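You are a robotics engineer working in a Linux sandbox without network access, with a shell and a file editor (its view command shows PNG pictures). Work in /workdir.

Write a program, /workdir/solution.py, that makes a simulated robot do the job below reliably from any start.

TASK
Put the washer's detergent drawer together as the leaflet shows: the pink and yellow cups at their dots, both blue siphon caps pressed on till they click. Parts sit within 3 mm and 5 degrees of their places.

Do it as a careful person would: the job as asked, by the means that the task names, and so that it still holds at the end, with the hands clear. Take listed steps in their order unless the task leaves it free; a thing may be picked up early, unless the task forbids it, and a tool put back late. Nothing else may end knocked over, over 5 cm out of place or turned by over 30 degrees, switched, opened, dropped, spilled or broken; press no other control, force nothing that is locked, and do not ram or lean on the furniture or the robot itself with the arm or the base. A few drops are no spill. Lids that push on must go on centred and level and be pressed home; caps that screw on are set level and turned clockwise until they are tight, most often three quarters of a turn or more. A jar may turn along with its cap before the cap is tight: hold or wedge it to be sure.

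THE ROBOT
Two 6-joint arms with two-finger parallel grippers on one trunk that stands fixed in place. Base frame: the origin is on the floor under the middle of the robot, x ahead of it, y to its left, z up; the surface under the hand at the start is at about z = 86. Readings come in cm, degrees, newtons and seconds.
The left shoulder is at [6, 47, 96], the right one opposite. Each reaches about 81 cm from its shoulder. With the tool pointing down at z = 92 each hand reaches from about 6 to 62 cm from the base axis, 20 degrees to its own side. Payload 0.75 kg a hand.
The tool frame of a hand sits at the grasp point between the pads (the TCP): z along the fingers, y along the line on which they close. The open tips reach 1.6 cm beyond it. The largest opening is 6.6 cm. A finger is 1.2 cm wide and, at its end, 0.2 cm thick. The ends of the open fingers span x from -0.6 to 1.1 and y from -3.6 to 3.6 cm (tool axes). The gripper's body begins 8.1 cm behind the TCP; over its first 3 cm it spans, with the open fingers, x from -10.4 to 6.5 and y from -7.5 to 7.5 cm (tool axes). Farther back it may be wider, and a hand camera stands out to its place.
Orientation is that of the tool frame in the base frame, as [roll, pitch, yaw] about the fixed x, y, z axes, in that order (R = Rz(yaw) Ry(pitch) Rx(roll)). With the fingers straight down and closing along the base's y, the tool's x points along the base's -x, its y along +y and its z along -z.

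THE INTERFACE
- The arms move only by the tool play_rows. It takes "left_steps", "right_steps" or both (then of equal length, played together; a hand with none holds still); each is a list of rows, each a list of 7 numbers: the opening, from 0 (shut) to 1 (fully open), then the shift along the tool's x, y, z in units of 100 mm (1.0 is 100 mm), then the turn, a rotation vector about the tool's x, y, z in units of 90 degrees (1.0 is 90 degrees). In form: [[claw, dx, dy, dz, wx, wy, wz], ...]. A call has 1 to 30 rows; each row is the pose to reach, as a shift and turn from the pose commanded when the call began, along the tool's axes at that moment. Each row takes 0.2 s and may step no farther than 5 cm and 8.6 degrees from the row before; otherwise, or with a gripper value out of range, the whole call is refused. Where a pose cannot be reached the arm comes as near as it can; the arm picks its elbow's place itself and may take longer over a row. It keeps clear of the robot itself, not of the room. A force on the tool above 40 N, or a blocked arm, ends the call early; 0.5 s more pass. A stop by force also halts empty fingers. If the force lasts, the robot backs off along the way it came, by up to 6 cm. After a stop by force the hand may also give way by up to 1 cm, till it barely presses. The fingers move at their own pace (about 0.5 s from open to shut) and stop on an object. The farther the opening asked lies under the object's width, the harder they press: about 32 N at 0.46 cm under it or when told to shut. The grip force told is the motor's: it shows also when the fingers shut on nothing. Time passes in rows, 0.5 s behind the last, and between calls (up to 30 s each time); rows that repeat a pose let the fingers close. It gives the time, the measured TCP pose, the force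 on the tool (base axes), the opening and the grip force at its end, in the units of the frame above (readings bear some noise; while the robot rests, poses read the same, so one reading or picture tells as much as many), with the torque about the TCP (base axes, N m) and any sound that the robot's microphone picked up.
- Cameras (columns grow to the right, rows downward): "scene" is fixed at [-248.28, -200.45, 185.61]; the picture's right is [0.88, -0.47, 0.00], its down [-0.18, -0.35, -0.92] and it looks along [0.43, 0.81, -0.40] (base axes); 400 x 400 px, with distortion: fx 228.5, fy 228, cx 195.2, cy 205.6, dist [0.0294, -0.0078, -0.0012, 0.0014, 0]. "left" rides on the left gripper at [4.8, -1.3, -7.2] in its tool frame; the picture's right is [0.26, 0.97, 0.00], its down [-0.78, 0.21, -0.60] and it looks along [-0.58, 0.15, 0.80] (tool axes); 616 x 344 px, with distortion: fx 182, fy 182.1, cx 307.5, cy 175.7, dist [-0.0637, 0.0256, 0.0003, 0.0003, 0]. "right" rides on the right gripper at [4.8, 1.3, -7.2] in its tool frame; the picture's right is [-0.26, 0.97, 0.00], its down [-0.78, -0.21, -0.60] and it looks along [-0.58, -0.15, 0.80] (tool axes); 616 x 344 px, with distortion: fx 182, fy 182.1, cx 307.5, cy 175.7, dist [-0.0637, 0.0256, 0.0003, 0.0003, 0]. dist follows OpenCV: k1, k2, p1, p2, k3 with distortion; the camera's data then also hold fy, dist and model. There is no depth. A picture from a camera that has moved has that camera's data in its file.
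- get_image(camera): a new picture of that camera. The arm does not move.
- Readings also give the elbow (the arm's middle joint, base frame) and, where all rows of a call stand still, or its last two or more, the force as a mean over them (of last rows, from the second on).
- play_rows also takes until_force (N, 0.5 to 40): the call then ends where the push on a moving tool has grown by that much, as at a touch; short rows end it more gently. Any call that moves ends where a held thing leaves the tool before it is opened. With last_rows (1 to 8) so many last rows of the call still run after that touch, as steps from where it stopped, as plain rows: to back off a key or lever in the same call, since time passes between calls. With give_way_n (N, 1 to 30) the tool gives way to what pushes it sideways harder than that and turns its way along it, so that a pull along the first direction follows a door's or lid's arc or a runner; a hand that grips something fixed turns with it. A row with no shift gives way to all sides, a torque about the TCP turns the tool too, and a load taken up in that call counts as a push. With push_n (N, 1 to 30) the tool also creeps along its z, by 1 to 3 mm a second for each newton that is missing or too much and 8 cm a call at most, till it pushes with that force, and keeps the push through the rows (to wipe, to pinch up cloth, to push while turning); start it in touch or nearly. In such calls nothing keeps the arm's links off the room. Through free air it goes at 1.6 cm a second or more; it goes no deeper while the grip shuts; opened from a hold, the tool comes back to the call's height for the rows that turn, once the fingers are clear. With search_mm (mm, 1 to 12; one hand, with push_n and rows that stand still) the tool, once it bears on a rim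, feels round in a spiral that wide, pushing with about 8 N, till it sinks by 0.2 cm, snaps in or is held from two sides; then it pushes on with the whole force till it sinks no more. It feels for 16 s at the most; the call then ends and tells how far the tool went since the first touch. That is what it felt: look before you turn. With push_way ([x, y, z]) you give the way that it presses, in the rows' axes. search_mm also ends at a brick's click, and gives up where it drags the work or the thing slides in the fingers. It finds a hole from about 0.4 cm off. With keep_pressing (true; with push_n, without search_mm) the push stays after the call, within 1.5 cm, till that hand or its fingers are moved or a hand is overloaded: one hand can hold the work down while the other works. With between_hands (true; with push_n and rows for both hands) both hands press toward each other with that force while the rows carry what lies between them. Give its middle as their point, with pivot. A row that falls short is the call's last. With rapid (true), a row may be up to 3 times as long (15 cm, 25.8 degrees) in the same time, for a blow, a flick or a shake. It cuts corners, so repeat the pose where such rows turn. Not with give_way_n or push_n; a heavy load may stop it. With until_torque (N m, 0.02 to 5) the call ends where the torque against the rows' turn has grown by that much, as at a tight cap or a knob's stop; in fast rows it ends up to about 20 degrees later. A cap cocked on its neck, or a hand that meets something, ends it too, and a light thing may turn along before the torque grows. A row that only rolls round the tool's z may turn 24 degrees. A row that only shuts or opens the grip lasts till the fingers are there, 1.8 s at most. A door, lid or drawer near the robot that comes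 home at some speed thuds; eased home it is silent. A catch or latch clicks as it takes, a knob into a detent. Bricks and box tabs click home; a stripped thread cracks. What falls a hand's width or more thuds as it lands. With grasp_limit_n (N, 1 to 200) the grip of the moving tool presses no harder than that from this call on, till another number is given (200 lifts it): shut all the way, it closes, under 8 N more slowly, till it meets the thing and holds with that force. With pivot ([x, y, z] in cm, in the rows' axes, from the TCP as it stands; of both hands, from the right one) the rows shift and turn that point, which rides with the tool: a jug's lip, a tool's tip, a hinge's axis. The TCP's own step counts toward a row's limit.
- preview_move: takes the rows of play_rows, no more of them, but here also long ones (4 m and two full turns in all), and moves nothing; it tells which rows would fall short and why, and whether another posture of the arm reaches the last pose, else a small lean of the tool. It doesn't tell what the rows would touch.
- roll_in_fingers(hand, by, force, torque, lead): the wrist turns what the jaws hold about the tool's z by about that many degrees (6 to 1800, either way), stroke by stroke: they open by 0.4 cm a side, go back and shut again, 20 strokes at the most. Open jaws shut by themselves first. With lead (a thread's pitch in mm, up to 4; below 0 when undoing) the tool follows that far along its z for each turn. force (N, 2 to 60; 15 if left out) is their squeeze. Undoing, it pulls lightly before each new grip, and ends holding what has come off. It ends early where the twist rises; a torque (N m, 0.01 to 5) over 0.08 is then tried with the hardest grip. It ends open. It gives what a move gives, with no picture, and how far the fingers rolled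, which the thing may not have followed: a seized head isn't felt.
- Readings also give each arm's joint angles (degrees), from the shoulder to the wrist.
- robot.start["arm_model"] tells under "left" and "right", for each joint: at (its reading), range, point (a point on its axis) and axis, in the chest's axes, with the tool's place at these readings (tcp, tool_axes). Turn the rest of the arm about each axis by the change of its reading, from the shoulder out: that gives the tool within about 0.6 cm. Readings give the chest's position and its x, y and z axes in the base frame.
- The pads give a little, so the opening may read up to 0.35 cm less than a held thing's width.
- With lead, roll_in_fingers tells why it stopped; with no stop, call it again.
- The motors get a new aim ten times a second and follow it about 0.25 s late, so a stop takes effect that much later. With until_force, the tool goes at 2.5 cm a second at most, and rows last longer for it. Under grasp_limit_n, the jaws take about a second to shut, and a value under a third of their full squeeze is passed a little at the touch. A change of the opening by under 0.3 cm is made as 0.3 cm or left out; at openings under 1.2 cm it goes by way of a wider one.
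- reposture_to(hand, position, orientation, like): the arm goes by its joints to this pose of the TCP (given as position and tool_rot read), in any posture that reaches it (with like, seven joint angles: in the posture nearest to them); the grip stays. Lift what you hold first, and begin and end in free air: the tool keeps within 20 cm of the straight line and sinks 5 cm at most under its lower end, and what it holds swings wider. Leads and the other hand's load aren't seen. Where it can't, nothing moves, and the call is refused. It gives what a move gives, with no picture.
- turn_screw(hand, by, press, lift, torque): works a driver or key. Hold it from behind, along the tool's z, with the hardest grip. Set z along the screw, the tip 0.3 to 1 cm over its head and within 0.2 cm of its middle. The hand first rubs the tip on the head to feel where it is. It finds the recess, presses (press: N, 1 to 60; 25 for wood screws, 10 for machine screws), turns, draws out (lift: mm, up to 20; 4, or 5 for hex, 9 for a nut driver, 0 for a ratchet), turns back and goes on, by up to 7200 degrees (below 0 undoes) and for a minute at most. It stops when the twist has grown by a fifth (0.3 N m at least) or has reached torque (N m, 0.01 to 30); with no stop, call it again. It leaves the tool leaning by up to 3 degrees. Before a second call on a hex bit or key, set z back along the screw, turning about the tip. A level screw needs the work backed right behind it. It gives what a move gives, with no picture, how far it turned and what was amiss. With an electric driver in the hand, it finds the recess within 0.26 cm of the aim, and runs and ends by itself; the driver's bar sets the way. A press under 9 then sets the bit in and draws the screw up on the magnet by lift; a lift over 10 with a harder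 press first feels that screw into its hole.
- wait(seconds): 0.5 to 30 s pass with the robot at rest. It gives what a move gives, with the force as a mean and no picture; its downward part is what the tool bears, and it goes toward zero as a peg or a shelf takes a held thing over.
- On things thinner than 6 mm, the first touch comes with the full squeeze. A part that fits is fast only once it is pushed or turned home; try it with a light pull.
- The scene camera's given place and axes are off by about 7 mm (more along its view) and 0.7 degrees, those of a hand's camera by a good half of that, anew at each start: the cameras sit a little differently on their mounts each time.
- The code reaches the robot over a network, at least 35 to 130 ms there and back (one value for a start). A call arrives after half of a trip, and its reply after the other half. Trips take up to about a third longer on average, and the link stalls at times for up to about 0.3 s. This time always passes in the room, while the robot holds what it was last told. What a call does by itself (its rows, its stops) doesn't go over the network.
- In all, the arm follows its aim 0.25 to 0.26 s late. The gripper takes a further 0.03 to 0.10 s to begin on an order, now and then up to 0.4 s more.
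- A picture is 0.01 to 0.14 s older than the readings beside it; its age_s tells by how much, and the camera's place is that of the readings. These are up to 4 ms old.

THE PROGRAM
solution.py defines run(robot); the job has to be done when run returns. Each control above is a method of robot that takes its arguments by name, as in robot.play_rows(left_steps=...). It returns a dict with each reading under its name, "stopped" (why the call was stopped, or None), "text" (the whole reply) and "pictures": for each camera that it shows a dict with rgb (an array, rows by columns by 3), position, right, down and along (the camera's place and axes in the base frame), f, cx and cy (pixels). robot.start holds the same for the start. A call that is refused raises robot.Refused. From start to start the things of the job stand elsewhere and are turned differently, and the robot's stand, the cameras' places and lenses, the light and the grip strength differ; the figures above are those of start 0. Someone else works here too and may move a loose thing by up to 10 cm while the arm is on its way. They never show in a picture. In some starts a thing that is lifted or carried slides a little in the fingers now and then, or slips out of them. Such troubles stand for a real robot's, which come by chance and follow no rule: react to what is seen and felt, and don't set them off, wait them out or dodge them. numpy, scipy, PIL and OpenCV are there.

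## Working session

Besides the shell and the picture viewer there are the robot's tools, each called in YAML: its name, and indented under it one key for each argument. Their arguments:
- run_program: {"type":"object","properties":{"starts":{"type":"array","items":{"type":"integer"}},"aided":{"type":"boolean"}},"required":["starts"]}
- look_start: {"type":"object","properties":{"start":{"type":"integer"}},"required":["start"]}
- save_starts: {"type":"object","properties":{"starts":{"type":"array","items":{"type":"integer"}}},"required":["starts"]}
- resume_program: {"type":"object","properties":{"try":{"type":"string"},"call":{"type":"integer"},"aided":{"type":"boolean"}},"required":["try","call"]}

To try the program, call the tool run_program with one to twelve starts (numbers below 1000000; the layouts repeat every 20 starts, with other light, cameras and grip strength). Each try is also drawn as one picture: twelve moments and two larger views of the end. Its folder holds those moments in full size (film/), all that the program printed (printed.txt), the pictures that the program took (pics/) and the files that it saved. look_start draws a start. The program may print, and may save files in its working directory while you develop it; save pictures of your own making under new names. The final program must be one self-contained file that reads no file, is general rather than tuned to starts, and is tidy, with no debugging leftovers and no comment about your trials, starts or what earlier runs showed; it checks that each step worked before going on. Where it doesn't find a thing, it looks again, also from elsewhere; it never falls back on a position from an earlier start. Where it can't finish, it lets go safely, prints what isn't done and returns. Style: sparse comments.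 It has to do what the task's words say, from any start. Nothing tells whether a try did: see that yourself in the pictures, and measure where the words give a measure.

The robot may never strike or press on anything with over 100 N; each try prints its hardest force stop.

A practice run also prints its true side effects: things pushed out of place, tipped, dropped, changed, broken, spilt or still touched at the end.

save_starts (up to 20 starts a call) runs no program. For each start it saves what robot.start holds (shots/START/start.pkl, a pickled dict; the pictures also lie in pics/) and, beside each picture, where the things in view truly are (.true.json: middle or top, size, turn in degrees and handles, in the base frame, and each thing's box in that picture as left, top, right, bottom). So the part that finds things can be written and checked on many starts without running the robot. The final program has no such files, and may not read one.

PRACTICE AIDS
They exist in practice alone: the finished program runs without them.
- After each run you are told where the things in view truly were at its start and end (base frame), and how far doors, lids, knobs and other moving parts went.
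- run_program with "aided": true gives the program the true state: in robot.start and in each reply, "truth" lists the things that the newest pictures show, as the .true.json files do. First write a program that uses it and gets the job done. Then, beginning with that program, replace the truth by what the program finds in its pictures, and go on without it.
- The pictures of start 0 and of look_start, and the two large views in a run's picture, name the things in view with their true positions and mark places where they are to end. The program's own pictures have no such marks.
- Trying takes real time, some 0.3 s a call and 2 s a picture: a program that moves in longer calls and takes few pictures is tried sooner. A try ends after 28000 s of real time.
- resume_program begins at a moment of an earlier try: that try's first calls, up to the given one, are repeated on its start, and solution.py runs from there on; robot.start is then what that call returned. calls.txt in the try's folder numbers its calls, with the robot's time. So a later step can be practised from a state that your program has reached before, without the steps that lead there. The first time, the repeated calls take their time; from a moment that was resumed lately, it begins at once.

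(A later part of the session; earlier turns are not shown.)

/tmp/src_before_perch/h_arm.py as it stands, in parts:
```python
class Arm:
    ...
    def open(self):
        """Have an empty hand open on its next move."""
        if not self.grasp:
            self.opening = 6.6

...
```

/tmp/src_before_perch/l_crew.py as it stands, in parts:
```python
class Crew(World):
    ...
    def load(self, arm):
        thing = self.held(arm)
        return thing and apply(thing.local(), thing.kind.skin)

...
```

```bash
cd /workdir && for s in 75 76; do echo == $s; grep -E "DROPPED|TROUBLE|PLAN|SITS|OPTIONS|Error|real|REPLY" runs/028_start$s/notes.txt | cut -c1-130 | head -48; done; cat dev/last.py
```

```text
== 75
[22] PLAN pink pink 0.44 left 0 4.60 None
[34] TROUBLE the shell is not where it was
[38] PLAN pink pink 1.93 left 0 4.60 None
[56] SITS pink 0.51 [ 0.06  0.06  0.01  0.4  -0.09  0.4 ] 0.51
[56] PLAN yellow yellow 0.56 left 5 4.60 None
[75] DROPPED yellow [ 0.78  0.76 12.42]
[75] TROUBLE the yellow slipped out
[79] OPTIONS yellow [  0.05 -24.75] [0.19 5.29] [0.06 1.44] [  0.04 -15.09] [ 0.61 36.8 ]
[81] SITS yellow 0.56 [ -1.19  -0.99   1.5   65.71  49.05 -70.55] 0.05
[84] SITS yellow 0.30 [ -1.19  -0.99   1.5   65.71  49.05 -70.62] 0.09
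[88] SITS yellow 0.38 [  0.21   0.05   2.49 -59.    63.93  61.66] 0.10
[91] SITS yellow 0.25 [  0.21   0.05   2.49 -59.01  63.93  61.66] 0.14
[91] TROUBLE the yellow is not in its seat
[94] OPTIONS yellow [ 0.45 22.78] [ 0.1  -8.65] [  0.09 -11.87] [ 0.49 29.74] [ 0.57 41.96]
[96] SITS yellow 0.52 [-1.27 -0.47  2.19 71.39 -0.85 -3.9 ] 0.07
[99] SITS yellow 0.48 [-1.2  -0.18  2.37 74.95 -0.05 -2.55] 0.10
[103] SITS yellow 0.51 [-0.5   0.29  2.82 82.63 -9.5   4.46] 0.13
[106] SITS yellow 0.40 [-0.55  0.64  3.29 86.44 -8.94 10.16] 0.11
[106] TROUBLE no way to handle the yellow
[108] SITS yellow 0.46 [-0.51  0.68  3.36 87.15 -9.17 10.04] 0.17
[112] SITS yellow 0.44 [ -0.56   0.75   3.57  88.69 -10.47  11.36] 0.07
[116] SITS yellow 0.54 [ -0.56   0.73   3.37  88.93 -12.25  10.24] 0.09
[119] SITS yellow 0.44 [ -0.54   0.73   3.41  89.3  -11.69  11.15] 0.18
[119] TROUBLE no way to handle the yellow
[121] SITS yellow 0.44 [ -0.53   0.73   3.42  89.3  -11.69  11.16] 0.17
[125] SITS yellow 0.45 [ -0.56   0.77   3.58  88.81 -10.71  11.57] 0.07
[129] SITS yellow 0.57 [ -0.58   0.74   3.37  88.87 -12.05   9.73] 0.17
[132] SITS yellow 0.47 [-0.48  0.75  3.45 88.59 -9.84  9.91] 0.17
[132] TROUBLE no way to handle the yellow
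[134] SITS yellow 0.47 [-0.48  0.75  3.47 88.63 -9.74  9.81] 0.19
[138] SITS yellow 0.44 [ -0.56   0.76   3.59  88.62 -10.58  11.55] 0.07
[142] SITS yellow 0.53 [ -0.58   0.73   3.37  88.96 -11.8    9.87] 0.08
[145] SITS yellow 0.48 [-0.5   0.75  3.45 88.53 -9.74  9.9 ] 0.17
[145] TROUBLE no way to handle the yellow
[146] PLAN gate gate 3.57 left 30 2.80 None
[161] DROPPED gate [ 3.54 -3.33 13.97]
[161] TROUBLE the gate slipped out
[164] OPTIONS gate [  0.02 -30.87] [0 0] [0 0] [ 0.79 72.45]
[166] SITS gate 0.76 [-9.95 -1.14 -0.12  2.72 -4.34 65.22] 0.01
[169] SITS gate 0.72 [-9.82 -1.09 -0.02  2.22 -5.53 65.6 ] 0.01
[174] SITS gate 0.54 [-9.93 -1.3  -0.04  1.34 -2.64 64.6 ] 0.00
[178] SITS gate 0.68 [-10.08  -1.08  -0.13   3.67  -3.82  64.21] 0.00
[178] PLAN gate shell 0.00 left 0 0.30 [40.57 10.51]
[192] SITS gate 0.68 [-10.06  -1.07  -0.01   3.76  -3.81  64.31] 0.01
[196] SITS gate 0.64 [-10.08  -1.19   0.11   2.98  -2.62  65.1 ] 0.01
[199] SITS gate 0.62 [-9.84 -0.89  0.06  4.53 -6.96 65.4 ] 0.01
[202] SITS gate 0.64 [-9.84 -1.05  0.18  2.15 -5.77 66.45] 0.01
[202] PLAN gate gate 0.41 left 5 2.80 None
== 76
[22] PLAN pink pink 0.44 left 0 4.60 None
[37] DROPPED pink [-7.94 -4.62 12.72]
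[37] TROUBLE the pink slipped out
[40] OPTIONS pink [  0.04 -45.26] [0 0] [0 0] [0 0] [ 0.86 70.28]
[42] SITS pink 0.76 [  0.88   7.2    2.78  84.56 -27.28 -29.71] 0.03
[45] SITS pink 0.70 [  0.79   7.28   2.92  85.2  -25.67 -33.83] 0.03
[48] SITS pink 0.48 [  0.6    7.25   3.12  83.48 -27.94 -29.98] 0.02
[51] SITS pink 0.52 [  0.85   7.24   2.87  85.78 -27.03 -30.94] 0.02
[51] TROUBLE no way to handle the pink
[53] SITS pink 0.56 [  0.85   7.24   2.86  85.76 -27.05 -31.01] 0.02
[56] SITS pink 0.70 [  0.86   7.31   3.1   86.77 -28.   -30.25] 0.03
[59] SITS pink 0.62 [  0.82   7.29   3.    86.1  -29.73 -27.83] 0.02
[62] SITS pink 0.55 [  0.95   7.21   2.89  84.93 -28.84 -28.17] 0.02
[62] TROUBLE no way to handle the pink
[64] SITS pink 0.54 [  0.98   7.22   2.92  84.97 -28.77 -28.15] 0.02
[67] SITS pink 0.68 [  0.93   7.26   2.96  86.8  -28.7  -29.44] 0.03
[70] SITS pink 0.61 [  0.84   7.27   2.97  86.   -29.78 -27.9 ] 0.02
[73] SITS pink 0.53 [  0.91   7.24   2.86  85.61 -27.11 -30.42] 0.02
[73] TROUBLE no way to handle the pink
[75] SITS pink 0.59 [  0.91   7.23   2.85  85.57 -27.   -30.56] 0.02
[78] SITS pink 0.69 [  0.9    7.29   2.96  87.03 -28.05 -30.05] 0.03
[81] SITS pink 0.58 [  0.82   7.34   2.91  88.99 -24.52 -32.14] 0.02
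[84] SITS pink 0.56 [  0.83   7.23   2.82  85.56 -26.9  -31.3 ] 0.02
[84] TROUBLE no way to handle the pink
[86] SITS pink 0.57 [  0.87   7.23   2.83  85.61 -26.78 -31.14] 0.02
[89] SITS pink 0.68 [  0.88   7.31   3.1   86.7  -28.63 -29.27] 0.03
[92] SITS pink 0.62 [  0.82   7.29   2.99  86.13 -29.59 -27.76] 0.03
[95] SITS pink 0.54 [  0.95   7.22   2.9   85.15 -28.62 -28.28] 0.02
[95] TROUBLE no way to handle the pink
[96] PLAN yellow yellow 0.44 left 0 4.60 None
[100] TROUBLE the yellow is not where it was
[103] PLAN yellow yellow 0.88 left 15 4.60 None
[118] DROPPED yellow [ 1.2  -3.46 12.38]
[118] TROUBLE the yellow slipped out
[121] OPTIONS yellow [ 0.31 10.1 ] [0 0] [0 0] [0 0] [ 0.89 60.49]
[123] SITS yellow 0.93 [ -0.12   5.93  -0.41  62.28  66.16 -67.81] 0.04
[126] SITS yellow 0.59 [ -0.72   7.     1.23  65.86  69.62 -64.97] 0.03
[129] SITS yellow 0.55 [ -0.55   7.02   1.4   66.46  70.29 -67.67] 0.03
[132] SITS yellow 0.25 [ -0.37   7.03   1.52  66.76  69.9  -67.36] 0.02
[132] TROUBLE the yellow is not in its seat
[135] OPTIONS yellow [ 0.37 22.87] [0 0] [0 0] [0 0] [ 0.85 69.01]
[137] SITS yellow 0.67 [-0.09  6.83  2.82 86.68  0.57  7.18] 0.04
[140] SITS yellow 0.64 [-0.15  6.86  2.85 88.14  1.36  5.92] 0.03
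[143] SITS yellow 0.47 [-0.12  6.85  2.76 86.85 -0.35  8.  ] 0.03
[146] SITS yellow 0.35 [-0.13  6.9   2.87 87.91  0.43  8.42] 0.02
[146] PLAN yellow yellow 6.75 left 90 4.60 [31.69  9.89]
[164] PLAN yellow yellow 10.53 left 48 4.60 [29.61  9.68]
[182] PLAN yellow yellow 1.94 left 0 4.60 None
# usage: last.py RUN [n ...]  -> sheet of pictures with overlays (default: last 4)
exec(open('dev/ana.py').read())
L=load(sys.argv[1]); P=pics(L)
args=[a for a in sys.argv[2:] if a.lstrip('-').isdigit()]; flags=[a for a in sys.argv[2:] if a not in args]
sel=[e for e in P if str(e['n']) in args] or P[-4:]
ims=[]
for e in sel:
    J,arm=after(L,e); A=before(e)[1]; v=A.picture(); arm.q=A.q; arm.reading=A.reading
    sc=2.2 if 'z' in flags else 1.3
    im=big(v,sc) if 'raw' in flags else draw(J,arm,v,sc)
    if "z" in flags: im=crop(im,np.array([308,165])*sc,*((520,400) if "s" in flags else (800,520)))
    ims.append(im)
sheet(ims,(3 if "s" in flags else 2) if len(ims)>1 else 1,labels=[f"{e['n']} {e['tag'][-40:]}" for e in sel])
```

```bash
cd /workdir && cat src/f_parts.py src/m_plan.py
```

```text
BENCH = 86.0
FLOOR, RIM_HEIGHT = 0.33, 5.2
DOTS, CHANNEL = (-6.15, 0.85), 2.85


class Grasp:
    """Where the tool is in a part's frame, leaning by tilt about the line on which the fingers close."""

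    def __init__(self, point, turn, width, tilt, twist=0, shallow=0, fee=0):
        R = rot(Z, turn) @ rot(Y, 180 - tilt) @ rot(Z, twist)
        self.point, self.width, self.tilt, self.fee = np.array(point, float), width, tilt, fee
        self.tool = pose(R, self.point - R @ (PAD + shallow * Z))

    def rolled(self, roll):
        """The tool leaning across the fingers as well; the part swings into line as it is lifted."""
        axis = unit(np.cross(self.tool[:3, 1], Z))
        lift = 0.5 * (self.width + 1) * abs(np.sin(np.radians(roll)))
        return shift(self.point + lift * Z) @ pose(rot(axis, roll)) @ shift(-self.point) @ self.tool


def fan(grips, tilts=range(-20, 46, 5), **options):
    return [Grasp(*grip, tilt, **options) for grip in grips for tilt in tilts]


class Kind:
    """A sort of part: its shape, its grasps, the turns that leave it the same, its look-alike poses, and how it may come to rest."""

    def __init__(self, shape, grasps=(), turns=(0, 180), slack=1.8, force=18, lying=(), toppled=(), bulk=None, twins=(), rolls=(0,)):
        self.shape, self.grasps, self.rolls, self.slack, self.force, self.twins = shape, grasps, rolls, slack, force, twins
        self.turns = [spin(t) for t in turns]
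        self.bulk = shape.boxes if bulk is None else np.array(bulk, float)
        low, high = self.bulk[:, 0::2].min(0), self.bulk[:, 1::2].max(0)
        self.middle, self.radius = (low + high) / 2, np.linalg.norm(high - low) / 2
        grid = np.stack(np.meshgrid(*[np.linspace(a, b, int((b - a) / 1.3) + 2) for a, b in zip(low, high)]), -1).reshape(-1, 3)
        self.skin = grid[((grid == low) | (grid == high)).any(1)]
        self.core = np.vstack([np.stack(np.meshgrid(*[a + (b - a) * (np.arange(n) + 0.5) / n for a, b in box for n in [int((b - a) / 0.6) + 1]]),
                                        -1).reshape(-1, 3) for box in shape.boxes.reshape(-1, 3, 2)])
        self.rests = [self.resting(R) for R in (np.eye(3), *lying, *toppled)]
        self.usual, self.drops, self.leans = 1 + len(lying), self.rests[:1], bool(toppled) and (high - low).min() < 2.5
        self.falls = self.rests[self.usual:] + [self.resting(between(np.eye(4), pose(R), 0.5)[:3, :3]) for R in toppled if self.leans]
        slants = [np.eye(3), *[rot(axis, a) for axis in (Y, X)[:1 + (len(turns) < 3)] for a in (22, 45, 68, 90)]]
        self.perches = [shift(height * Z) @ self.resting(R) for R in slants for height in np.linspace(FLOOR, RIM_HEIGHT, 4)]

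    def resting(self, R):
        lowest = (self.bulk.reshape(-1, 3, 2) * R[2][:, None]).min(2).sum(1).min()
        return pose(R, [*-(R @ self.middle)[:2], BENCH - lowest])

    def laden(self, loads):
        """This kind, known which way round it is, with (kind, pose) pairs riding on it that hide some of its edges."""
        other = copy(self)
        other.shape, other.twins = copy(self.shape), ()
        corners = [apply(T, box.reshape(3, 2).T) for kind, T in loads for box in kind.shape.boxes]
        other.shape.boxes = np.vstack([self.shape.boxes, *[np.sort(c, 0).T.ravel() for c in corners]])
        return other

    def nearest(self, T, other):
        """The turn that brings T closest to the other pose."""
        return max(self.turns, key=lambda turn: np.trace(inv(other) @ T @ turn))

    def settled(self, T):
        """The pose of rest nearest to T."""
        D, rest = min(((T @ turn @ inv(rest), rest) for rest in self.rests for turn in self.turns), key=lambda pair: tipped(pair[0]))
        R = spin(heading(D)) @ rest
        return shift((apply(T, self.middle) - apply(R, self.middle)) * [1, 1, 0]) @ R


def cup(colour):
    shape = Shape(colour, tray(-2.3, 2.3, 2.8, 3.4, 0.31, 0.3), [(0, 0, 0.43, 2.4, 2.8)], bevel=0.08, corner=0.3, step=0.2)
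    rim, waist = [[([0, 0, z], 90, 4.6), ([0, 0, z], 0, 5.6)] for z in (2.75, 1.7)]
    return Kind(shape, fan(rim, range(-10, 31, 5)) + fan(waist, (-135, -90, -48, 48, 90, 135, 180), fee=3), slack=2, force=14,
                toppled=[rot(X, 90), rot(Y, 90), rot(X, 180)], twins=[spin(90)])


def plate(colour, width):
    shape = Shape(colour, [slab(0.4, width, 0, 4.5), slab(1.4, 2.8, 4.5, 5.9)], bevel=[0.03, 0.1], step=0.2)
    kind = Kind(shape, fan([([0, 0, 5.4], 90, 1.4), ([0, 0, 5.5], 0, 2.8)]) +
                fan([([0, 0, 5.4], 0, 2.8)], (-85, -45, -35, 40, 45, 65, 85), shallow=0.35, fee=2), toppled=[rot(Y, 83.7)])
    kind.rests[0], kind.drops = shift([0, 0, BENCH + 0.5]), []
    return kind


SHELL = Kind(Shape('pale', tray(-10.55, 11.45, 6, RIM_HEIGHT, 0.3, FLOOR) + [
    [-10.55, 11.45, -0.3, 0, 0, RIM_HEIGHT], [4.95, 5.25, 0, 6, 0, RIM_HEIGHT], [-11.45, -11.15, -4.5, 4.5, 0, 4.9],
    [-11.15, -10.55, -3.5, 3.5, 0, 5]], dots=[(x, CHANNEL, FLOOR + 0.02, 1.5) for x in DOTS], bevel=0.04),
    fan([([x, y, 4.4], turn + flip, 0.3) for flip in (0, 180) for x, y, turn in (
        (-5.5, -5.85, 0), (2.5, -5.85, 0), (7, -5.85, 0), (7, 5.85, 0), (11.3, -3, 90), (-10.4, -4.8, 90))], range(-10, 41, 10)),
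    turns=[0], slack=2.2, force=25, twins=[shift(0.9 * X) @ spin(180)])
CUPS = {colour: cup(colour) for colour in ('pink', 'yellow')}
CAP = Kind(Shape('blue', posts=[(0, 0, 0.935, 0, 3.7)], step=0.15),
           fan([([0, 0, 2.9], 0, 1.9)], range(-20, 31, 10)) + [Grasp([0, 0, 1.85], 0, 3.7, 90, twist, 0.2) for twist in (90, -90)] +
           fan([([0, 0, 2.9], 0, 1.9)], [50, 55, 60, 65, 70, 90, 110, -50, -55, -70, -90, -110], shallow=0.2),
           turns=range(0, 360, 15), lying=[rot(Y, -90)], force=14, bulk=[slab(1.9, 1.9, 0, 3.7)])
CAP.drops = [CAP.resting(rot(Y, 8))]
COVER = Kind(Shape('pale', [slab(15.7, 6.2, 0.7, 1), slab(1.4, 3.6, 1, 2.4)], holes=[(x, 0, 1, 1.62, 1) for x in (-3.5, 3.5)],
                   bevel=[0.04, 0.1]), fan([([0, 0, 1.95], 90, 1.4), ([0, 0, 1.95], 0, 3.6)], range(-20, 46, 5)),
             force=22, rolls=(0, -10, 10, -20, 20, -30, 30), bulk=[slab(15.7, 6.2, 0, 1), slab(1.4, 3.6, 0, 2.4)])
GATE, STRAINER = plate('green', 5.3), plate('pale', 5.6)
PANEL = Kind(Shape('pale', [[-1.17, 0.25, -7, 7, 0, 7], [0.25, 1.15, -5.28, 5.28, 5.2, 5.45], [0.25, 1.15, 3.55, 5.28, 0, 5.2],
                            [0.25, 1.15, -5.28, -3.55, 0, 5.2], [-1.21, -1.17, -4, 4, 0.7, 2.8]], bevel=[0.22, 0.02, 0.02, 0.02, 0]),
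             [Grasp([-0.45, 0, 6.6 + abs(tilt) / 300], turn, 1.4, tilt) for turn in (90, 270) for tilt in range(-20, 41, 5)] +
             [Grasp([1.05, y, 3.6], 0, 1.73, tilt, twist, 0.15, 3) for y in (-4.415, 4.415) for tilt in (-48, -70, -90) for twist in (0, 180)],
             turns=[0], slack=1.15, force=28, toppled=[rot(Y, -90), rot(Y, 90)], twins=[shift(-0.9 * X) @ spin(180)])
BLOCK = Kind(Shape('brown', [slab(8, 6.6, 0, 1.7)]), twins=[spin(90)])
LEAFLET = Kind(Shape('pale', [[0, 0.2, -21, 21, 0, 30]], step=1), turns=[0],
               bulk=[[-0.4, 0.8, -21.3, 21.3, -0.5, 30.3], [0, 17, -21.3, 21.3, 0, 10.3], [0, 17, -10, 10, 10, 25]])
LEAFLET.rests = [pose(rot(Y, 30), [-14.6, 0, BENCH + 0.5])]
KINDS = {**CUPS, 'cap 1': CAP, 'cap 2': CAP, 'gate': GATE, 'block': BLOCK, 'strainer': STRAINER, 'leaflet': LEAFLET, 'shell': SHELL,
         'panel': PANEL, 'cover': COVER}
SEATS = {'pink': shift([DOTS[0], CHANNEL, FLOOR]), 'yellow': shift([DOTS[1], CHANNEL, FLOOR]),
         'cap 1': shift([DOTS[0], CHANNEL, 1.25]), 'cap 2': shift([DOTS[1], CHANNEL, 1.25]), 'cover': shift([-2.65, CHANNEL, 4.5]),
         'gate': shift([-1.5, -3, FLOOR]), 'strainer': shift([9.15, CHANNEL, FLOOR]), 'panel': shift([-11.75, 0, 0])}
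Entry = namedtuple('Entry', 'travel lean nod aside stops enough shy rails', defaults=(0.6, 0, False))
ENTRIES = {**{cup: Entry(4.87, 7, 0, 0.22, (1.5,)) for cup in CUPS.values()}, CAP: Entry(1.88, 0, 0, 0, (1.0,), 1.05),
           COVER: Entry(0.7, 4.5, 1.4, 0.22, (), 0.38), PANEL: Entry(5, 5.5, 0, -0.22, (2,), shy=-0.08, rails=True),
           **{kind: Entry(4.87, 7, 0, 0.22, (2,), rails=True) for kind in (GATE, STRAINER)}}


def blindness(kind):
    """By grasp, what it costs that the camera sees the part only from above, or no longer sees its seat."""
    tilt = np.array([grasp.tilt for grasp in kind.grasps])
    return np.where(np.abs(tilt) > 45, np.inf, np.maximum(0, -tilt / 13) ** 2 * ENTRIES[kind].rails + np.maximum(0, (tilt - 28) / 10) ** 2)


class Planner:
    """Chooses the next pick and place: a part to its seat, or else a move that makes that easier."""
    EASY, HARD, DETOUR = 6.5, 20, 10

    def __init__(self, arms, loose, riding, seats, field, penalty, held=None):
        """loose holds poses on the bench by name; those riding in the shell and the open seats are in the shell's frame."""
        self.arms, self.loose, self.riding, self.seats, self.field = arms, loose, riding, seats, field
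        self.penalty, self.held, self.memo = penalty, held, {}

    def at(self, name, state):
        return state[name] if name in state else state['shell'] @ self.riding[name]

    def scene(self, state, *but):
        poses = {n: self.at(n, state) for n in (*state, *self.riding) if n in state or 'shell' not in but}
        return Scene([(KINDS[n], T) for n, T in poses.items() if n not in but and T is not self.loose.get(self.held)], self.field[1])

    def holds(self, name, T, rise, picking, state, but=()):
        """Holds of a thing at T; checked for room among state, if that is given."""
        if name == self.held and T is self.loose[name]:
            return Held(self.arms, KINDS[name])
        key = name, T.tobytes(), picking, but
        if state is self.loose and key in self.memo:
            return self.memo[key]
        scene = state and self.scene(state, name, *but)
        if state and name == 'shell':
            scene = scene.plus(*[(KINDS[n], T @ seat) for n, seat in self.riding.items()])
        found = Holds(self.arms, KINDS[name], T, rise, picking, scene)
        if self.held and name == 'shell':
            found.bound[[bool(arm.grasp) for arm in self.arms]] = np.inf
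        if state is self.loose:
            self.memo[key] = found
        return found

    def seating(self, name, state, check, mover=None):
        """The way from a part's place to its seat. Unless check is set, room is only checked where mover does not matter."""
        T, seat = self.at(name, state), state['shell'] @ self.seats[name]
        if check:
            ends = self.holds(name, T, 3, True, state), self.holds(name, seat, 6, False, state)
        else:
            ends = (self.holds(name, T, 3, True, None if mover == name or name not in state else self.loose, (mover,)),
                    self.holds(name, seat, 6, False, None if mover == 'shell' else self.loose, (mover,)))
        return best_way(*ends, extra=self.penalty[name] + blindness(KINDS[name]))

    def handling(self, name):
        """What it costs, in a state, to pick a part up so that it can be stood somewhere."""
        standing = [self.holds(name, T, 3, False, None).bound for T in self.spots(name, KINDS[name].drops, 40)]
        extra = self.penalty[name] + (np.min(standing, 0) if standing else blindness(KINDS[name]))
        return lambda state, check: best_way(self.holds(name, self.at(name, state), 3, True, state if check else None), extra=extra).cost

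    def later(self, name, state):
        others = [n for n in self.seats if n != name and n in state and tipped(state[n]) < 30]
        return sum(min(self.DETOUR, self.seating(n, state, False, 'shell').cost) for n in others)

    def spots(self, name, rests, count, near=()):
        """Free poses on the bench, anywhere or near given ones; for the shell, those to which it can slide."""
        kind, here, scene = KINDS[name], self.at(name, self.loose), self.scene(self.loose, name)
        x0, x1, y0, y1 = self.field
        sliding = kind is SHELL
        close = min(1.0, scene.gaps(apply(here, kind.skin)).min() - 0.1) if sliding else 0
        for _ in range(25 * count * bool(rests)):
            T = shift([RNG.uniform(x0, x1), RNG.uniform(y0, y1), 0]) @ spin(RNG.uniform(0, 360)) @ rests[RNG.integers(len(rests))]
            if near:
                T = near[RNG.integers(len(near))]
                T = shift(T[:3, 3] + RNG.normal(0, 2, 3) * [1, 1, 0]) @ spin(RNG.normal(0, 12)) @ pose(T[:3, :3])
            P = apply(T, kind.skin)
            if P[:, 0].min() < x0 + (3.5 if kind is CAP else -1.2 if kind in (SHELL, COVER) else 1.5) or P[:, 0].max() > x1 or sliding and angle(T[:3, 0], here[:3, 0]) > 140:
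                continue
            if scene.gaps(P).min() > (1.5 if sliding else 2.5) and (not sliding or all(
                    scene.gaps(apply(between(here, T, f), kind.skin)).min() > close for f in np.linspace(0.05, 0.95, 14))):
                yield T
                count -= 1
                if not count:
                    return

    def gliding(self, T):
        """By arm and grasp: infinity unless the joints can follow the shell's slide to T without a jump."""
        tools = sweep(self.loose['shell'], T)[:, None] @ np.array([grasp.tool for grasp in SHELL.grasps])
        paths = [(arm.chain, arm.chain.solve(tools)) for arm in self.arms]
        return np.array([np.where((np.abs(np.diff(q, axis=0)) < 50).all((0, 2)), chain.strain(q).max(0) / 4, np.inf) for chain, q in paths])

    def glides(self, T, way):
        scene, chain = self.scene(self.loose, 'shell'), way.arm.chain
        return all(min(scene.room(chain, q, 1)) > 0.3 for q in chain.solve(sweep(self.loose['shell'], T) @ way.grasp.tool)[1:])

    def detour(self, mover, rests, after, fee):
        """The best spot for mover, by the cost of taking it there and of what comes after: (total, mover, way, spot)."""
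        here, kind = self.at(mover, self.loose), KINDS[mover]
        pick = self.holds(mover, here, 3, True, self.loose)

        def total(T, check):
            extra = self.penalty[mover] * (mover != self.held) + (self.gliding(T) if kind is SHELL else 0)
            way = best_way(pick, self.holds(mover, T, 3, False, self.loose if check else None), extra=extra)
            if way.cost == np.inf or check and kind is SHELL and not self.glides(T, way):
                return np.inf,
            far = np.linalg.norm((T - here)[:3, 3]) / 40
            return fee + 0.6 * way.cost + far + after({**self.loose, mover: kind.settled(T)}, check), mover, way, T

        best = np.inf,
        for attempt in range(4 * (best_way(pick).cost < np.inf)):
            spots = self.spots(mover, rests, 60, best[3:]) if best[0] < np.inf else self.spots(mover, rests, 300)
            for bound, T in sorted(((total(T, False)[0], T) for T in spots), key=first)[:60]:
                if bound < best[0] - 0.3:
                    best = min(best, total(T, True), key=first)
            if attempt and best[0] < np.inf:
                break
        return best

    def aside(self, name):
        kind = KINDS[name]
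        return self.best([self.detour(name, rests, lambda state, check: 0, fee) for rests, fee in ((kind.drops, 0), (kind.rests[1:], 9))], name)

    def choose(self, name, blind=False):
        """The thing to move next, the way, and its spot on the bench (None for the seat). A blind cap is only laid down anew."""
        kind, loose, here = KINDS[name], self.loose, self.at(name, self.loose)
        if self.held not in (None, name):
            return self.aside(self.held)
        way = Way(np.inf) if blind else self.seating(name, loose, True)
        options = [(way.cost, name, way, None)]
        if way.cost > self.EASY and not blind:
            options.append(self.detour(name, kind.drops, lambda state, check: self.seating(name, state, check, name).cost, 5))
            options.append(self.detour('shell', SHELL.drops, lambda state, check: self.seating(name, state, check, 'shell').cost +
                                       self.later(name, state), 3 - self.later(name, loose)))
        if min(options, key=first)[0] > self.HARD:
            handling = self.handling(name)
            now = np.inf if blind or self.held else handling(loose, True)
            near = [n for n in loose if n in ('shell', *self.seats) and n != name and np.linalg.norm((loose[n] - here)[:3, 3]) < 25]
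            for other in [name] + near * (not self.held):
                lying = tipped(self.at(other, loose)) > 30
                option = self.detour(other, KINDS[other].rests[1:] if lying else KINDS[other].drops, handling, 3 * (other != name))
                if option[0] < now - 1:
                    options.append((option[0] + self.HARD - 8, *option[1:]))
        if min(options, key=first)[0] == np.inf and best_way(self.holds(name, here, 3, True, loose)).cost < np.inf:
            options += [self.detour(mover, KINDS[mover].drops, lambda state, check: RNG.uniform(0, 2) + np.linalg.norm(
                (self.at(name, state) - state['shell'])[:3, 3]) / 4, 0) for mover in (name, 'shell')]
        return self.best(options, name)

    @staticmethod
    def best(options, name):
        best = min(options, key=first)
        if best[0] == np.inf:
            raise Trouble(f'no way to handle the {name}')
        return best[1:]
```

```bash
cd /workdir && grep -E "DROPPED|TROUBLE|PLAN|OPTIONS|Error|real|REPLY|FIELD" runs/028_start75/notes.txt | cut -c1-130 | tail -14; cat src/l_crew.py
```

```text
[145] TROUBLE no way to handle the yellow
[146] PLAN gate gate 3.57 left 30 2.80 None
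[161] DROPPED gate [ 3.54 -3.33 13.97]
[161] TROUBLE the gate slipped out
[164] OPTIONS gate [  0.02 -30.87] [0 0] [0 0] [ 0.79 72.45]
[178] PLAN gate shell 0.00 left 0 0.30 [40.57 10.51]
[202] PLAN gate gate 0.41 left 5 2.80 None
[240] PLAN strainer strainer 2.81 right 25 2.80 None
[260] DROPPED strainer [11.53  6.14 12.92]
[260] TROUBLE the strainer slipped out
[264] OPTIONS strainer [ 0.61 21.37] [ 0.7  68.32] [ 0.6  43.78] [ 0.63 56.75]
[264] PLAN strainer shell 0.00 left 0 0.30 [47.42 26.88]
[277] PLAN strainer strainer 11.54 left 45 2.80 None
[305] real 1082.93 cpu 386.68 sim 799.70


class Crew(World):
    """Moves the arms about the bench and takes the pictures that find the things."""
    LOOKOUTS = ((1, 0, 8, 26, -12, 31), (1, -5, 22, 22, -30, 32), (1, 10, 15, 35, -8, 27),
                (0, 0, 8, 26, 16, 31), (0, 0, 15, 36, 14, 26), (0, -10, 5, 28, 6, 22))

    def __init__(self, robot):
        super().__init__(robot)
        self.field, self.busy = (20, 60, -20, 40), None

    def scene(self, *but):
        return Scene([(t.kind, t.pose()) for t in self.known(*but) if not isinstance(t.carrier, Arm)], self.field[1])

    def held(self, arm):
        return next((t for t in self.known() if t.carrier is arm), None)

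    def load(self, arm):
        thing = self.held(arm)
        return thing and apply(thing.local(), thing.kind.skin)

    def check_grip(self, arm):
        if arm.grasp and arm.empty():
            raise Lost(f'the {self.held(arm).name} slipped out')

    @staticmethod
    def home(arm):
        inward = -25 * np.sign(arm.chain.shoulder[1])
        return arm.chain.ik(aimed(inward, 0, [*(arm.chain.shoulder + 22 * rot(Z, inward)[:, 0])[:2], BENCH + 32]))

    def travel(self, arm, goal):
        """Take an arm to joint angles, the other one out of the way first."""
        if self.busy not in (None, arm):
            self.park()
        self.busy = arm
        for _ in range(3):
            arrived = arm.follow(route(arm, goal, self.scene(), self.load(arm)), hold=1)
            self.check_grip(arm)
            if arrived:
                return
        raise Trouble('the arm is blocked')

    def park(self):
        if self.busy:
            self.travel(self.busy, self.home(self.busy))
        self.busy = None

    def rise(self):
        """Lift both hands above everything on the bench, with nothing known of it yet."""
        for arm in self.arms:
            T = arm.pose()
            outward = unit((T[:3, 3] - arm.chain.shoulder) * [1, 1, 0])
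            leaning = pose(rot(np.cross(outward, Z), 20) @ T[:3, :3], T[:3, 3])
            arm.follow([raised(arm.chain, leaning, BENCH + 31 - T[2, 3])])
        for arm in self.arms:
            arm.follow([self.home(arm)])

    def overview(self, side, yaw, tilt, x, y, height, wanted=None):
        arm = self.arms[side]
        arm.open()
        q = raised(arm.chain, aimed(yaw, tilt, [x, y, BENCH + height]), 0)
        if q is not None and min(self.scene().room(arm.chain, q, 6.6, self.load(arm))) > 1.5:
            self.travel(arm, q)
            self.view = self.scan(arm, wanted)

    def survey(self):
        self.rise()
        for place in self.LOOKOUTS:
            self.overview(*place)
        P = np.vstack([apply(t.pose(), t.kind.skin) for t in self.known() if t.kind is not LEAFLET])
        self.field = self.front_edge(P[:, 0].min()), P[:, 0].max(), P[:, 1].min(), P[:, 1].max() + 5
        note('FIELD', np.array(self.field), P[:, 0].min())
        if self.things['leaflet'].score < SURE:
            self.overview(1, -15, 25, 20, -35, 35, [self.things['leaflet']])

    def front_edge(self, nearest):
        """Where the bench ends: at a step in brightness a little in front of the nearest thing."""
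        G = np.mgrid[nearest - 5:nearest + 2:0.25, -20:40:2, BENCH:BENCH + 1][..., 0].transpose(1, 2, 0)
        uv = self.view.project(apply(inv(self.busy.camera()), G))
        light, shown = np.log(self.view.pick(self.view.smooth.mean(2), uv) + 5), self.view.open_at(uv)
        rise = np.percentile((light[4:] - light[:-4]) * (shown[4:] & shown[:-4]), 65, axis=1)
        return G[np.flatnonzero(rise > 0.7 * rise.max()).max() + 1, 0, 0] if rise.max() > 0.15 else nearest

    def look(self, arm, *things):
        """One picture to update some things; gives how well each agreed."""
        self.view = arm.picture()
        return [self.track(arm, self.view, t, None if t.fixed else np.array(t.jolt())) for t in things]

    def expect(self, arm, thing):
        """Look at a thing that ought to be in view; gives how well it agreed, or None if too little of it shows."""
        score, = self.look(arm, thing)
        if thing is self.shell and self.dots and self.anchor(arm, self.view):
            score = self.track(arm, self.view, thing)
        if score is not None and score < FAIR:
            thing.forget()
            raise Lost(f'the {thing.name} is not where it was')
        return score

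    def inspect(self, point, distance, way=None):
        """Point a camera at a spot; gives its arm, or None if none gets there."""
        scene = self.scene()
        options = [(cost + (arm is not self.busy) + 4 * bool(arm.grasp), arm, q) for arm in self.arms
                   for cost, q in islice(vantages(arm, point, distance, scene, way, self.load(arm)), 1)]
        if options:
            _, arm, q = min(options, key=first)
            arm.open()
            self.travel(arm, q)
            return arm

    def locate(self, thing):
        """Find a thing: from round its last place, then from all over the bench. Tells whether it did."""
        wanted = [self.things['block']] * (thing.kind is STRAINER) + [thing]

        def views():
            for distance, way in ((22, None), (18, [0.3, 0.5, -1]), (18, [0.3, -0.5, -1])) * (thing.last is not None):
                arm = self.inspect(apply(thing.last, thing.kind.middle), distance, way)
                yield arm and self.scan(arm, wanted)
            yield from (self.overview(*place, wanted) for place in self.LOOKOUTS[::-1])

        for count, _ in enumerate(views()):
            note('LOCATE', thing.name, count, float(thing.score))
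            if thing.score > (SURE if count < 2 else GOOD):
                return True
        return False
```

View /workdir/runs/028_start75/film.png

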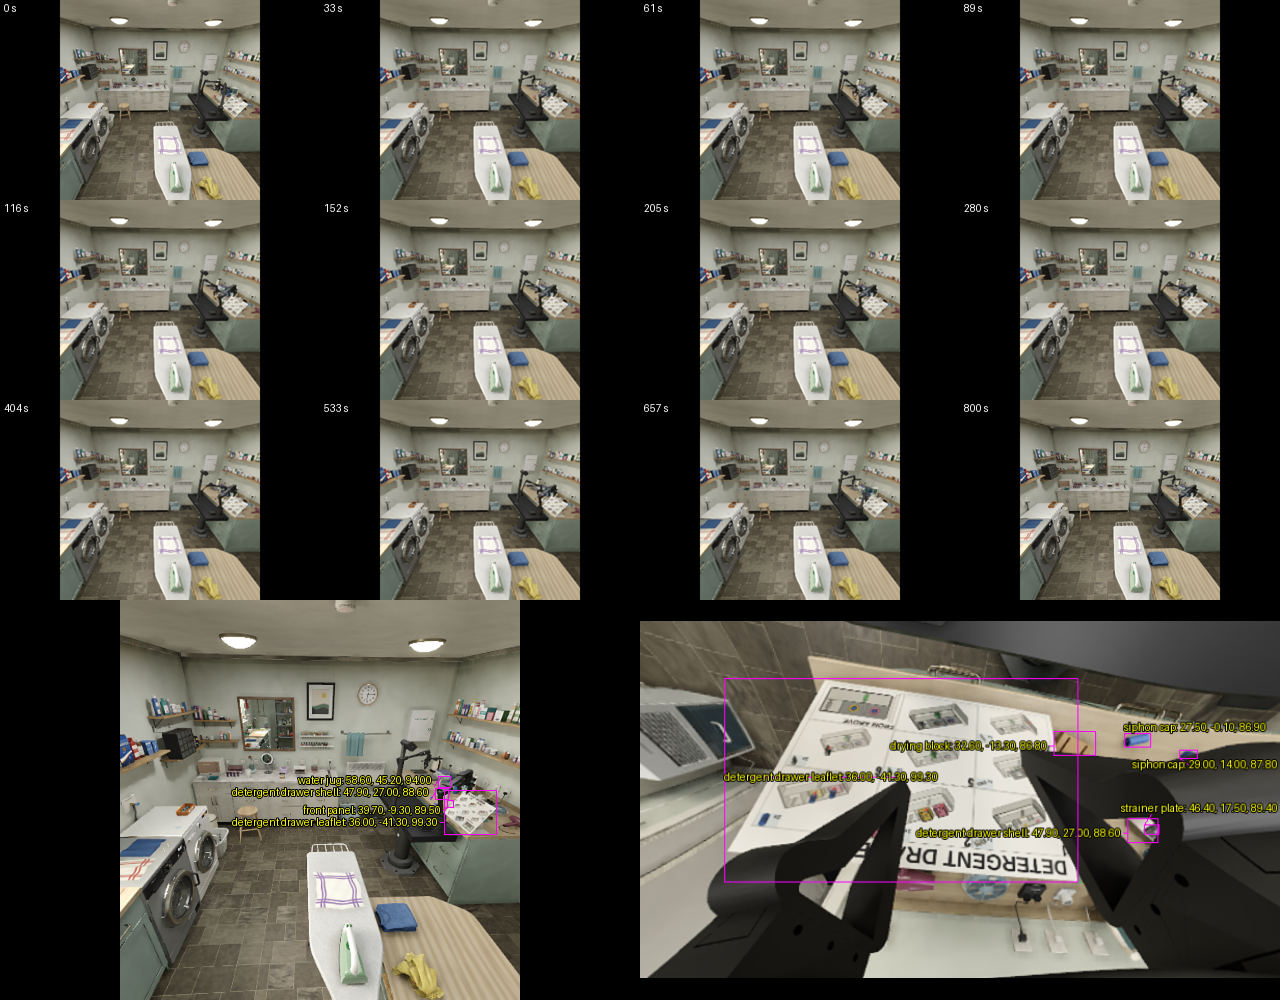

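```bash
cd /workdir && cat > dev/f1.py <<'E'
import json,glob,re,os,numpy as np
for s in range(20):
    T={}
    for f in glob.glob(f'shots/{s}/pics/*.true.json')+glob.glob(f'shots/{s}/*.true.json'):
        d=json.load(open(f)); d=d if isinstance(d,list) else d.get('things',d)
        for t in d: T[t['name']]=t
    if s==0: print(T.get('bath thermometer'))
    fs=[l for n in range(s,200,20) for g in glob.glob(f'runs/*_start{n}/notes.txt') for l in open(g) if 'FIELD' in l]
    g=lambda n:(T[n].get('middle') or T[n].get('top'))[:2] if n in T else None
    print(s,fs[-1].strip()[10:] if fs else None,'shell',g('detergent drawer shell'),'therm',g('bath thermometer'),'test',g('battery tester'),'dent',g('denture'),'brush',g('wet hairbrush'))
E
python3 dev/f1.py; grep -n "field\|far" src/i_plan.py | head; sed -n 1,60p src/i_plan.py
```

```text
{'name': 'bath thermometer', 'centre': [60.0, 30.6, 86.8], 'size': [11.8, 4.0, 1.6], 'yaw': -90.0, 'tilt': 0, 'foot_top_z': [86.0, 87.6], 'box': [304, 230, 351, 242]}
45:    """Joint angles for a pose lifted by rise, drawn in toward the shoulder as far as that takes."""


@lru_cache(None)
def hand_points(opening):
    """Points on the fingers and the gripper's body in the tool frame, and the room each needs."""
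    fingers = [[x, side * (opening / 2 + y), 1.6 - t] for t in (0, 0.5, 1, 1.5, 2, 2.7, 3.4, 4.2, 5, 6, 7, 8, 9) for side in (-1, 1)
               for x in (-0.07 - 0.35 * t, 0.39, 0.84 + 0.21 * t + 0.8 * (t > 5.5)) for y in (0, min(0.26 + 0.41 * t, 2.8))]
    body = [[x, y, z] for x0, x1, half, z0, z1 in ((-2.6, 2.4, 7.6, -10.1, -7.6), (-10.8, -3, 3, -13.7, -9.7), (3, 6.6, 2, -9.2, -7.1))
            for x in np.linspace(x0, x1, int((x1 - x0) / 1.5) + 2) for y in np.linspace(-half, half, int(half / 0.75) + 2) for z in (z0, z1)]
    return np.array(fingers + body), np.r_[[0.05] * len(fingers), [0.6] * len(body)]


class Scene:
    """Obstacles: (kind, pose) pairs, the bench, and the clutter behind the line x = back."""

    def __init__(self, items, back):
        self.items, self.back = items, back
        self.solids = [(inv(T), apply(T, kind.middle), kind.radius, kind.bulk) for kind, T in items]

    def plus(self, *items):
        return Scene(self.items + list(items), self.back)

    def gaps(self, P, cap=3.0):
        x, z = P[:, 0] - self.back, P[:, 2] - BENCH
        gap = np.minimum(cap, np.minimum(np.maximum(11 - x, z - 20), np.maximum(2 - x, z - 4.5)))
        for to_local, middle, radius, boxes in self.solids:
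            near = np.linalg.norm(P - middle, axis=1) < radius + cap
            if near.any():
                gap[near] = np.minimum(gap[near], gap_to(apply(to_local, P[near]), boxes))
        return gap

    def room(self, chain, q, opening, load=None):
        """Clearance of the fingers and their load, and of the rest of the arm, beyond what they need."""
        elbow, wrist, T = chain.joints(q)
        points, need = hand_points(round(opening, 1))
        if load is not None:
            points, need = np.vstack([points, load]), np.r_[need, np.zeros(len(load))]
        P = apply(T, points)
        gap = np.minimum(self.gaps(P), P[:, 2] - BENCH - 0.1) - need
        links = np.vstack([wrist + np.linspace(0, 8, 4)[:, None] * T[:3, 2], np.linspace(wrist, elbow, 14)])
        return gap[need < 0.5].min(), min(gap[need > 0.5].min(), self.gaps(links, 7.0).min() - 4.0)


def raised(chain, T, rise):
    """Joint angles for a pose lifted by rise, drawn in toward the shoulder as far as that takes."""
    inward = unit((chain.shoulder - T[:3, 3]) * [1, 1, 0])
    for back in np.arange(0, 30, 1.5):
        q = chain.ik(shift(rise * Z + back * inward) @ T)
        if q is not None and q[2] - chain.crook > 16 and q[4] < chain.limits[4, 1] - 2:
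            return q
    return None


def route(arm, goal, scene, load):
    """The shortest of some paths in joint angles that keeps clear of the scene."""
    chain, start = arm.chain, arm.angles()
    ends = [chain.fk(q) for q in (start, goal)]
    near = [min(scene.room(chain, q, arm.span(), load)) - 0.25 for q in (start, goal)]

    def samples(path):Traceback (most recent call last):
  File "/workdir/dev/f1.py", line 10, in <module>
    print(s,fs[-1].strip()[10:] if fs else None,'shell',g('detergent drawer shell'),'therm',g('bath thermometer'),'test',g('battery tester'),'dent',g('denture'),'brush',g('wet hairbrush'))
                                                        ~^^^^^^^^^^^^^^^^^^^^^^^^^^
  File "/workdir/dev/f1.py", line 9, in <lambda>
    g=lambda n:(T[n].get('middle') or T[n].get('top'))[:2] if n in T else None
               ~~~~~~~~~~~~~~~~~~~~~~~~~~~~~~~~~~~~~~~^^^^
TypeError: 'NoneType' object is not subscriptable
```

```bash
cd /workdir && sed -i "s/(T\[n\].get('middle') or T\[n\].get('top'))\[:2\]/T[n]['centre'][:2]/" dev/f1.py && python3 dev/f1.py | cut -c1-190; python3 - <<'E'
import json,glob
T={}
for f in glob.glob('/workdir/shots/*/pics/*.true.json'):
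    d=json.load(open(f)); d=d if isinstance(d,list) else d.get('things',d)
    for t in d: T[t['name']]=t
for n,t in T.items():
    if t.get('size') and 80<t['centre'][2]<100 and t['centre'][0]>45: print(n,t['centre'],t['size'],t.get('yaw'))
E
```

```text
{'name': 'bath thermometer', 'centre': [60.0, 30.6, 86.8], 'size': [11.8, 4.0, 1.6], 'yaw': -90.0, 'tilt': 0, 'foot_top_z': [86.0, 87.6], 'box': [304, 230, 351, 242]}
0  [ 27.72  55.66 -18.9   39.07] 29.72 shell [48.5, 22.6] therm [60.0, 30.6] test [62.0, -1.0] dent [63.8, 12.2] brush None
1  [ 22.63  49.24 -10.53  48.31] 21.63 shell [42.5, 22.5] therm [55.0, 40.6] test [57.0, 9.0] dent None brush None
2  [ 33.76  60.58 -18.08  36.37] 34.26 shell [52.3, 13.3] therm [65.0, 30.6] test None dent None brush None
3  [ 21.47  48.8  -21.77  36.89] 21.47 shell [43.2, 16.2] therm [55.0, 30.6] test [57.0, -1.0] dent [58.8, 12.2] brush None
4  [ 32.31  66.88 -16.76  36.44] 34.81 shell [53.8, 10.1] therm [65.0, 30.6] test [67.0, -1.0] dent [68.8, 12.2] brush None
5  [ 21.6   57.73 -19.06  31.53] 22.10 shell [41.0, 13.0] therm [55.0, 30.6] test [57.0, -1.0] dent [58.8, 12.2] brush None
6  [ 27.77  54.02 -24.86  32.87] 30.02 shell [47.1, 7.8] therm [60.0, 25.6] test [62.0, -6.0] dent [63.8, 7.2] brush None
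7  [ 23.08  49.92 -25.67  31.77] 25.08 shell [44.0, 8.2] therm [55.0, 25.6] test [57.0, -6.0] dent [58.8, 7.2] brush None
8  [ 22.38  49.87 -24.12  29.58] 24.38 shell [43.2, 8.5] therm [55.0, 25.6] test [57.0, -6.0] dent [58.8, 7.2] brush [56.0, -35.1]
9  [ 22.15  49.85 -20.79  31.67] 23.40 shell [43.2, 9.5] therm [55.0, 30.6] test [57.0, -1.0] dent [58.8, 12.2] brush [56.0, -30.1]
10  [ 23.47  50.24 -19.22  34.19] 26.97 shell [43.7, 13.0] therm [55.0, 30.6] test [57.0, -1.0] dent [58.8, 12.2] brush None
11  [ 27.32  54.58 -16.86  35.6 ] 26.82 shell [49.0, 20.0] therm [60.0, 35.6] test [62.0, 4.0] dent [63.8, 17.2] brush None
12  [ 27.27  53.18 -20.79  37.79] 31.02 shell [47.5, 12.0] therm [60.0, 30.6] test [62.0, -1.0] dent [63.8, 12.2] brush None
13  [ 22.21  49.57 -25.58  32.64] 24.21 shell [43.8, 8.4] therm [55.0, 25.6] test [57.0, -6.0] dent [58.8, 7.2] brush [56.0, -35.1]
14  [ 27.39  54.79 -24.86  28.17] 28.39 shell [49.2, 5.9] therm [60.0, 25.6] test [62.0, -6.0] dent [63.8, 7.2] brush [61.0, -35.1]
15  [ 22.92  59.64 -17.86  39.89] 25.67 shell [41.7, 14.0] therm [55.0, 30.6] test [57.0, -1.0] dent [58.8, 12.2] brush [56.0, -30.1]
16  [ 23.12  49.34 -19.37  37.62] 25.62 shell [42.8, 16.8] therm [55.0, 30.6] test None dent [58.8, 12.2] brush None
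17  [ 22.65  50.31 -20.47  38.08] 23.15 shell [44.8, 10.9] therm [55.0, 30.6] test [57.0, -1.0] dent [58.8, 12.2] brush [56.0, -30.1]
18  [ 27.76  55.89 -14.47  45.04] 31.76 shell [48.8, 16.1] therm [60.0, 35.6] test [62.0, 4.0] dent [63.8, 17.2] brush None
19  [ 32.66  69.65 -11.24  38.4 ] 35.41 shell [54.0, 16.7] therm [65.0, 35.6] test [67.0, 4.0] dent [68.8, 17.2] brush None
cup cover [45.2, 0.8, 87.2] [15.7, 6.2, 2.4] -95.0
bath thermometer [55.0, 40.6, 86.8] [11.8, 4.0, 1.6] -90.0
denture [68.8, 12.2, 86.7] [6.6, 5.1, 1.9] -75.0
battery tester [57.0, 9.0, 87.9] [10.0, 6.0, 3.8] -90.0
wet hairbrush [56.0, -30.1, 87.6] [22.2, 7.2, 3.1] -84.0
dosing cup [69.0, -23.0, 88.0] [4.4, 4.2, 4.0] -90.0
water jug [58.6, 55.2, 94.0] [18.4, 12.0, 16.1] -150.0
electric toothbrush [70.0, 20.0, 97.2] [2.9, 2.9, 22.4] -90.0
rinse cup [69.0, 41.5, 91.0] [7.2, 6.8, 10.0] -90.0
```

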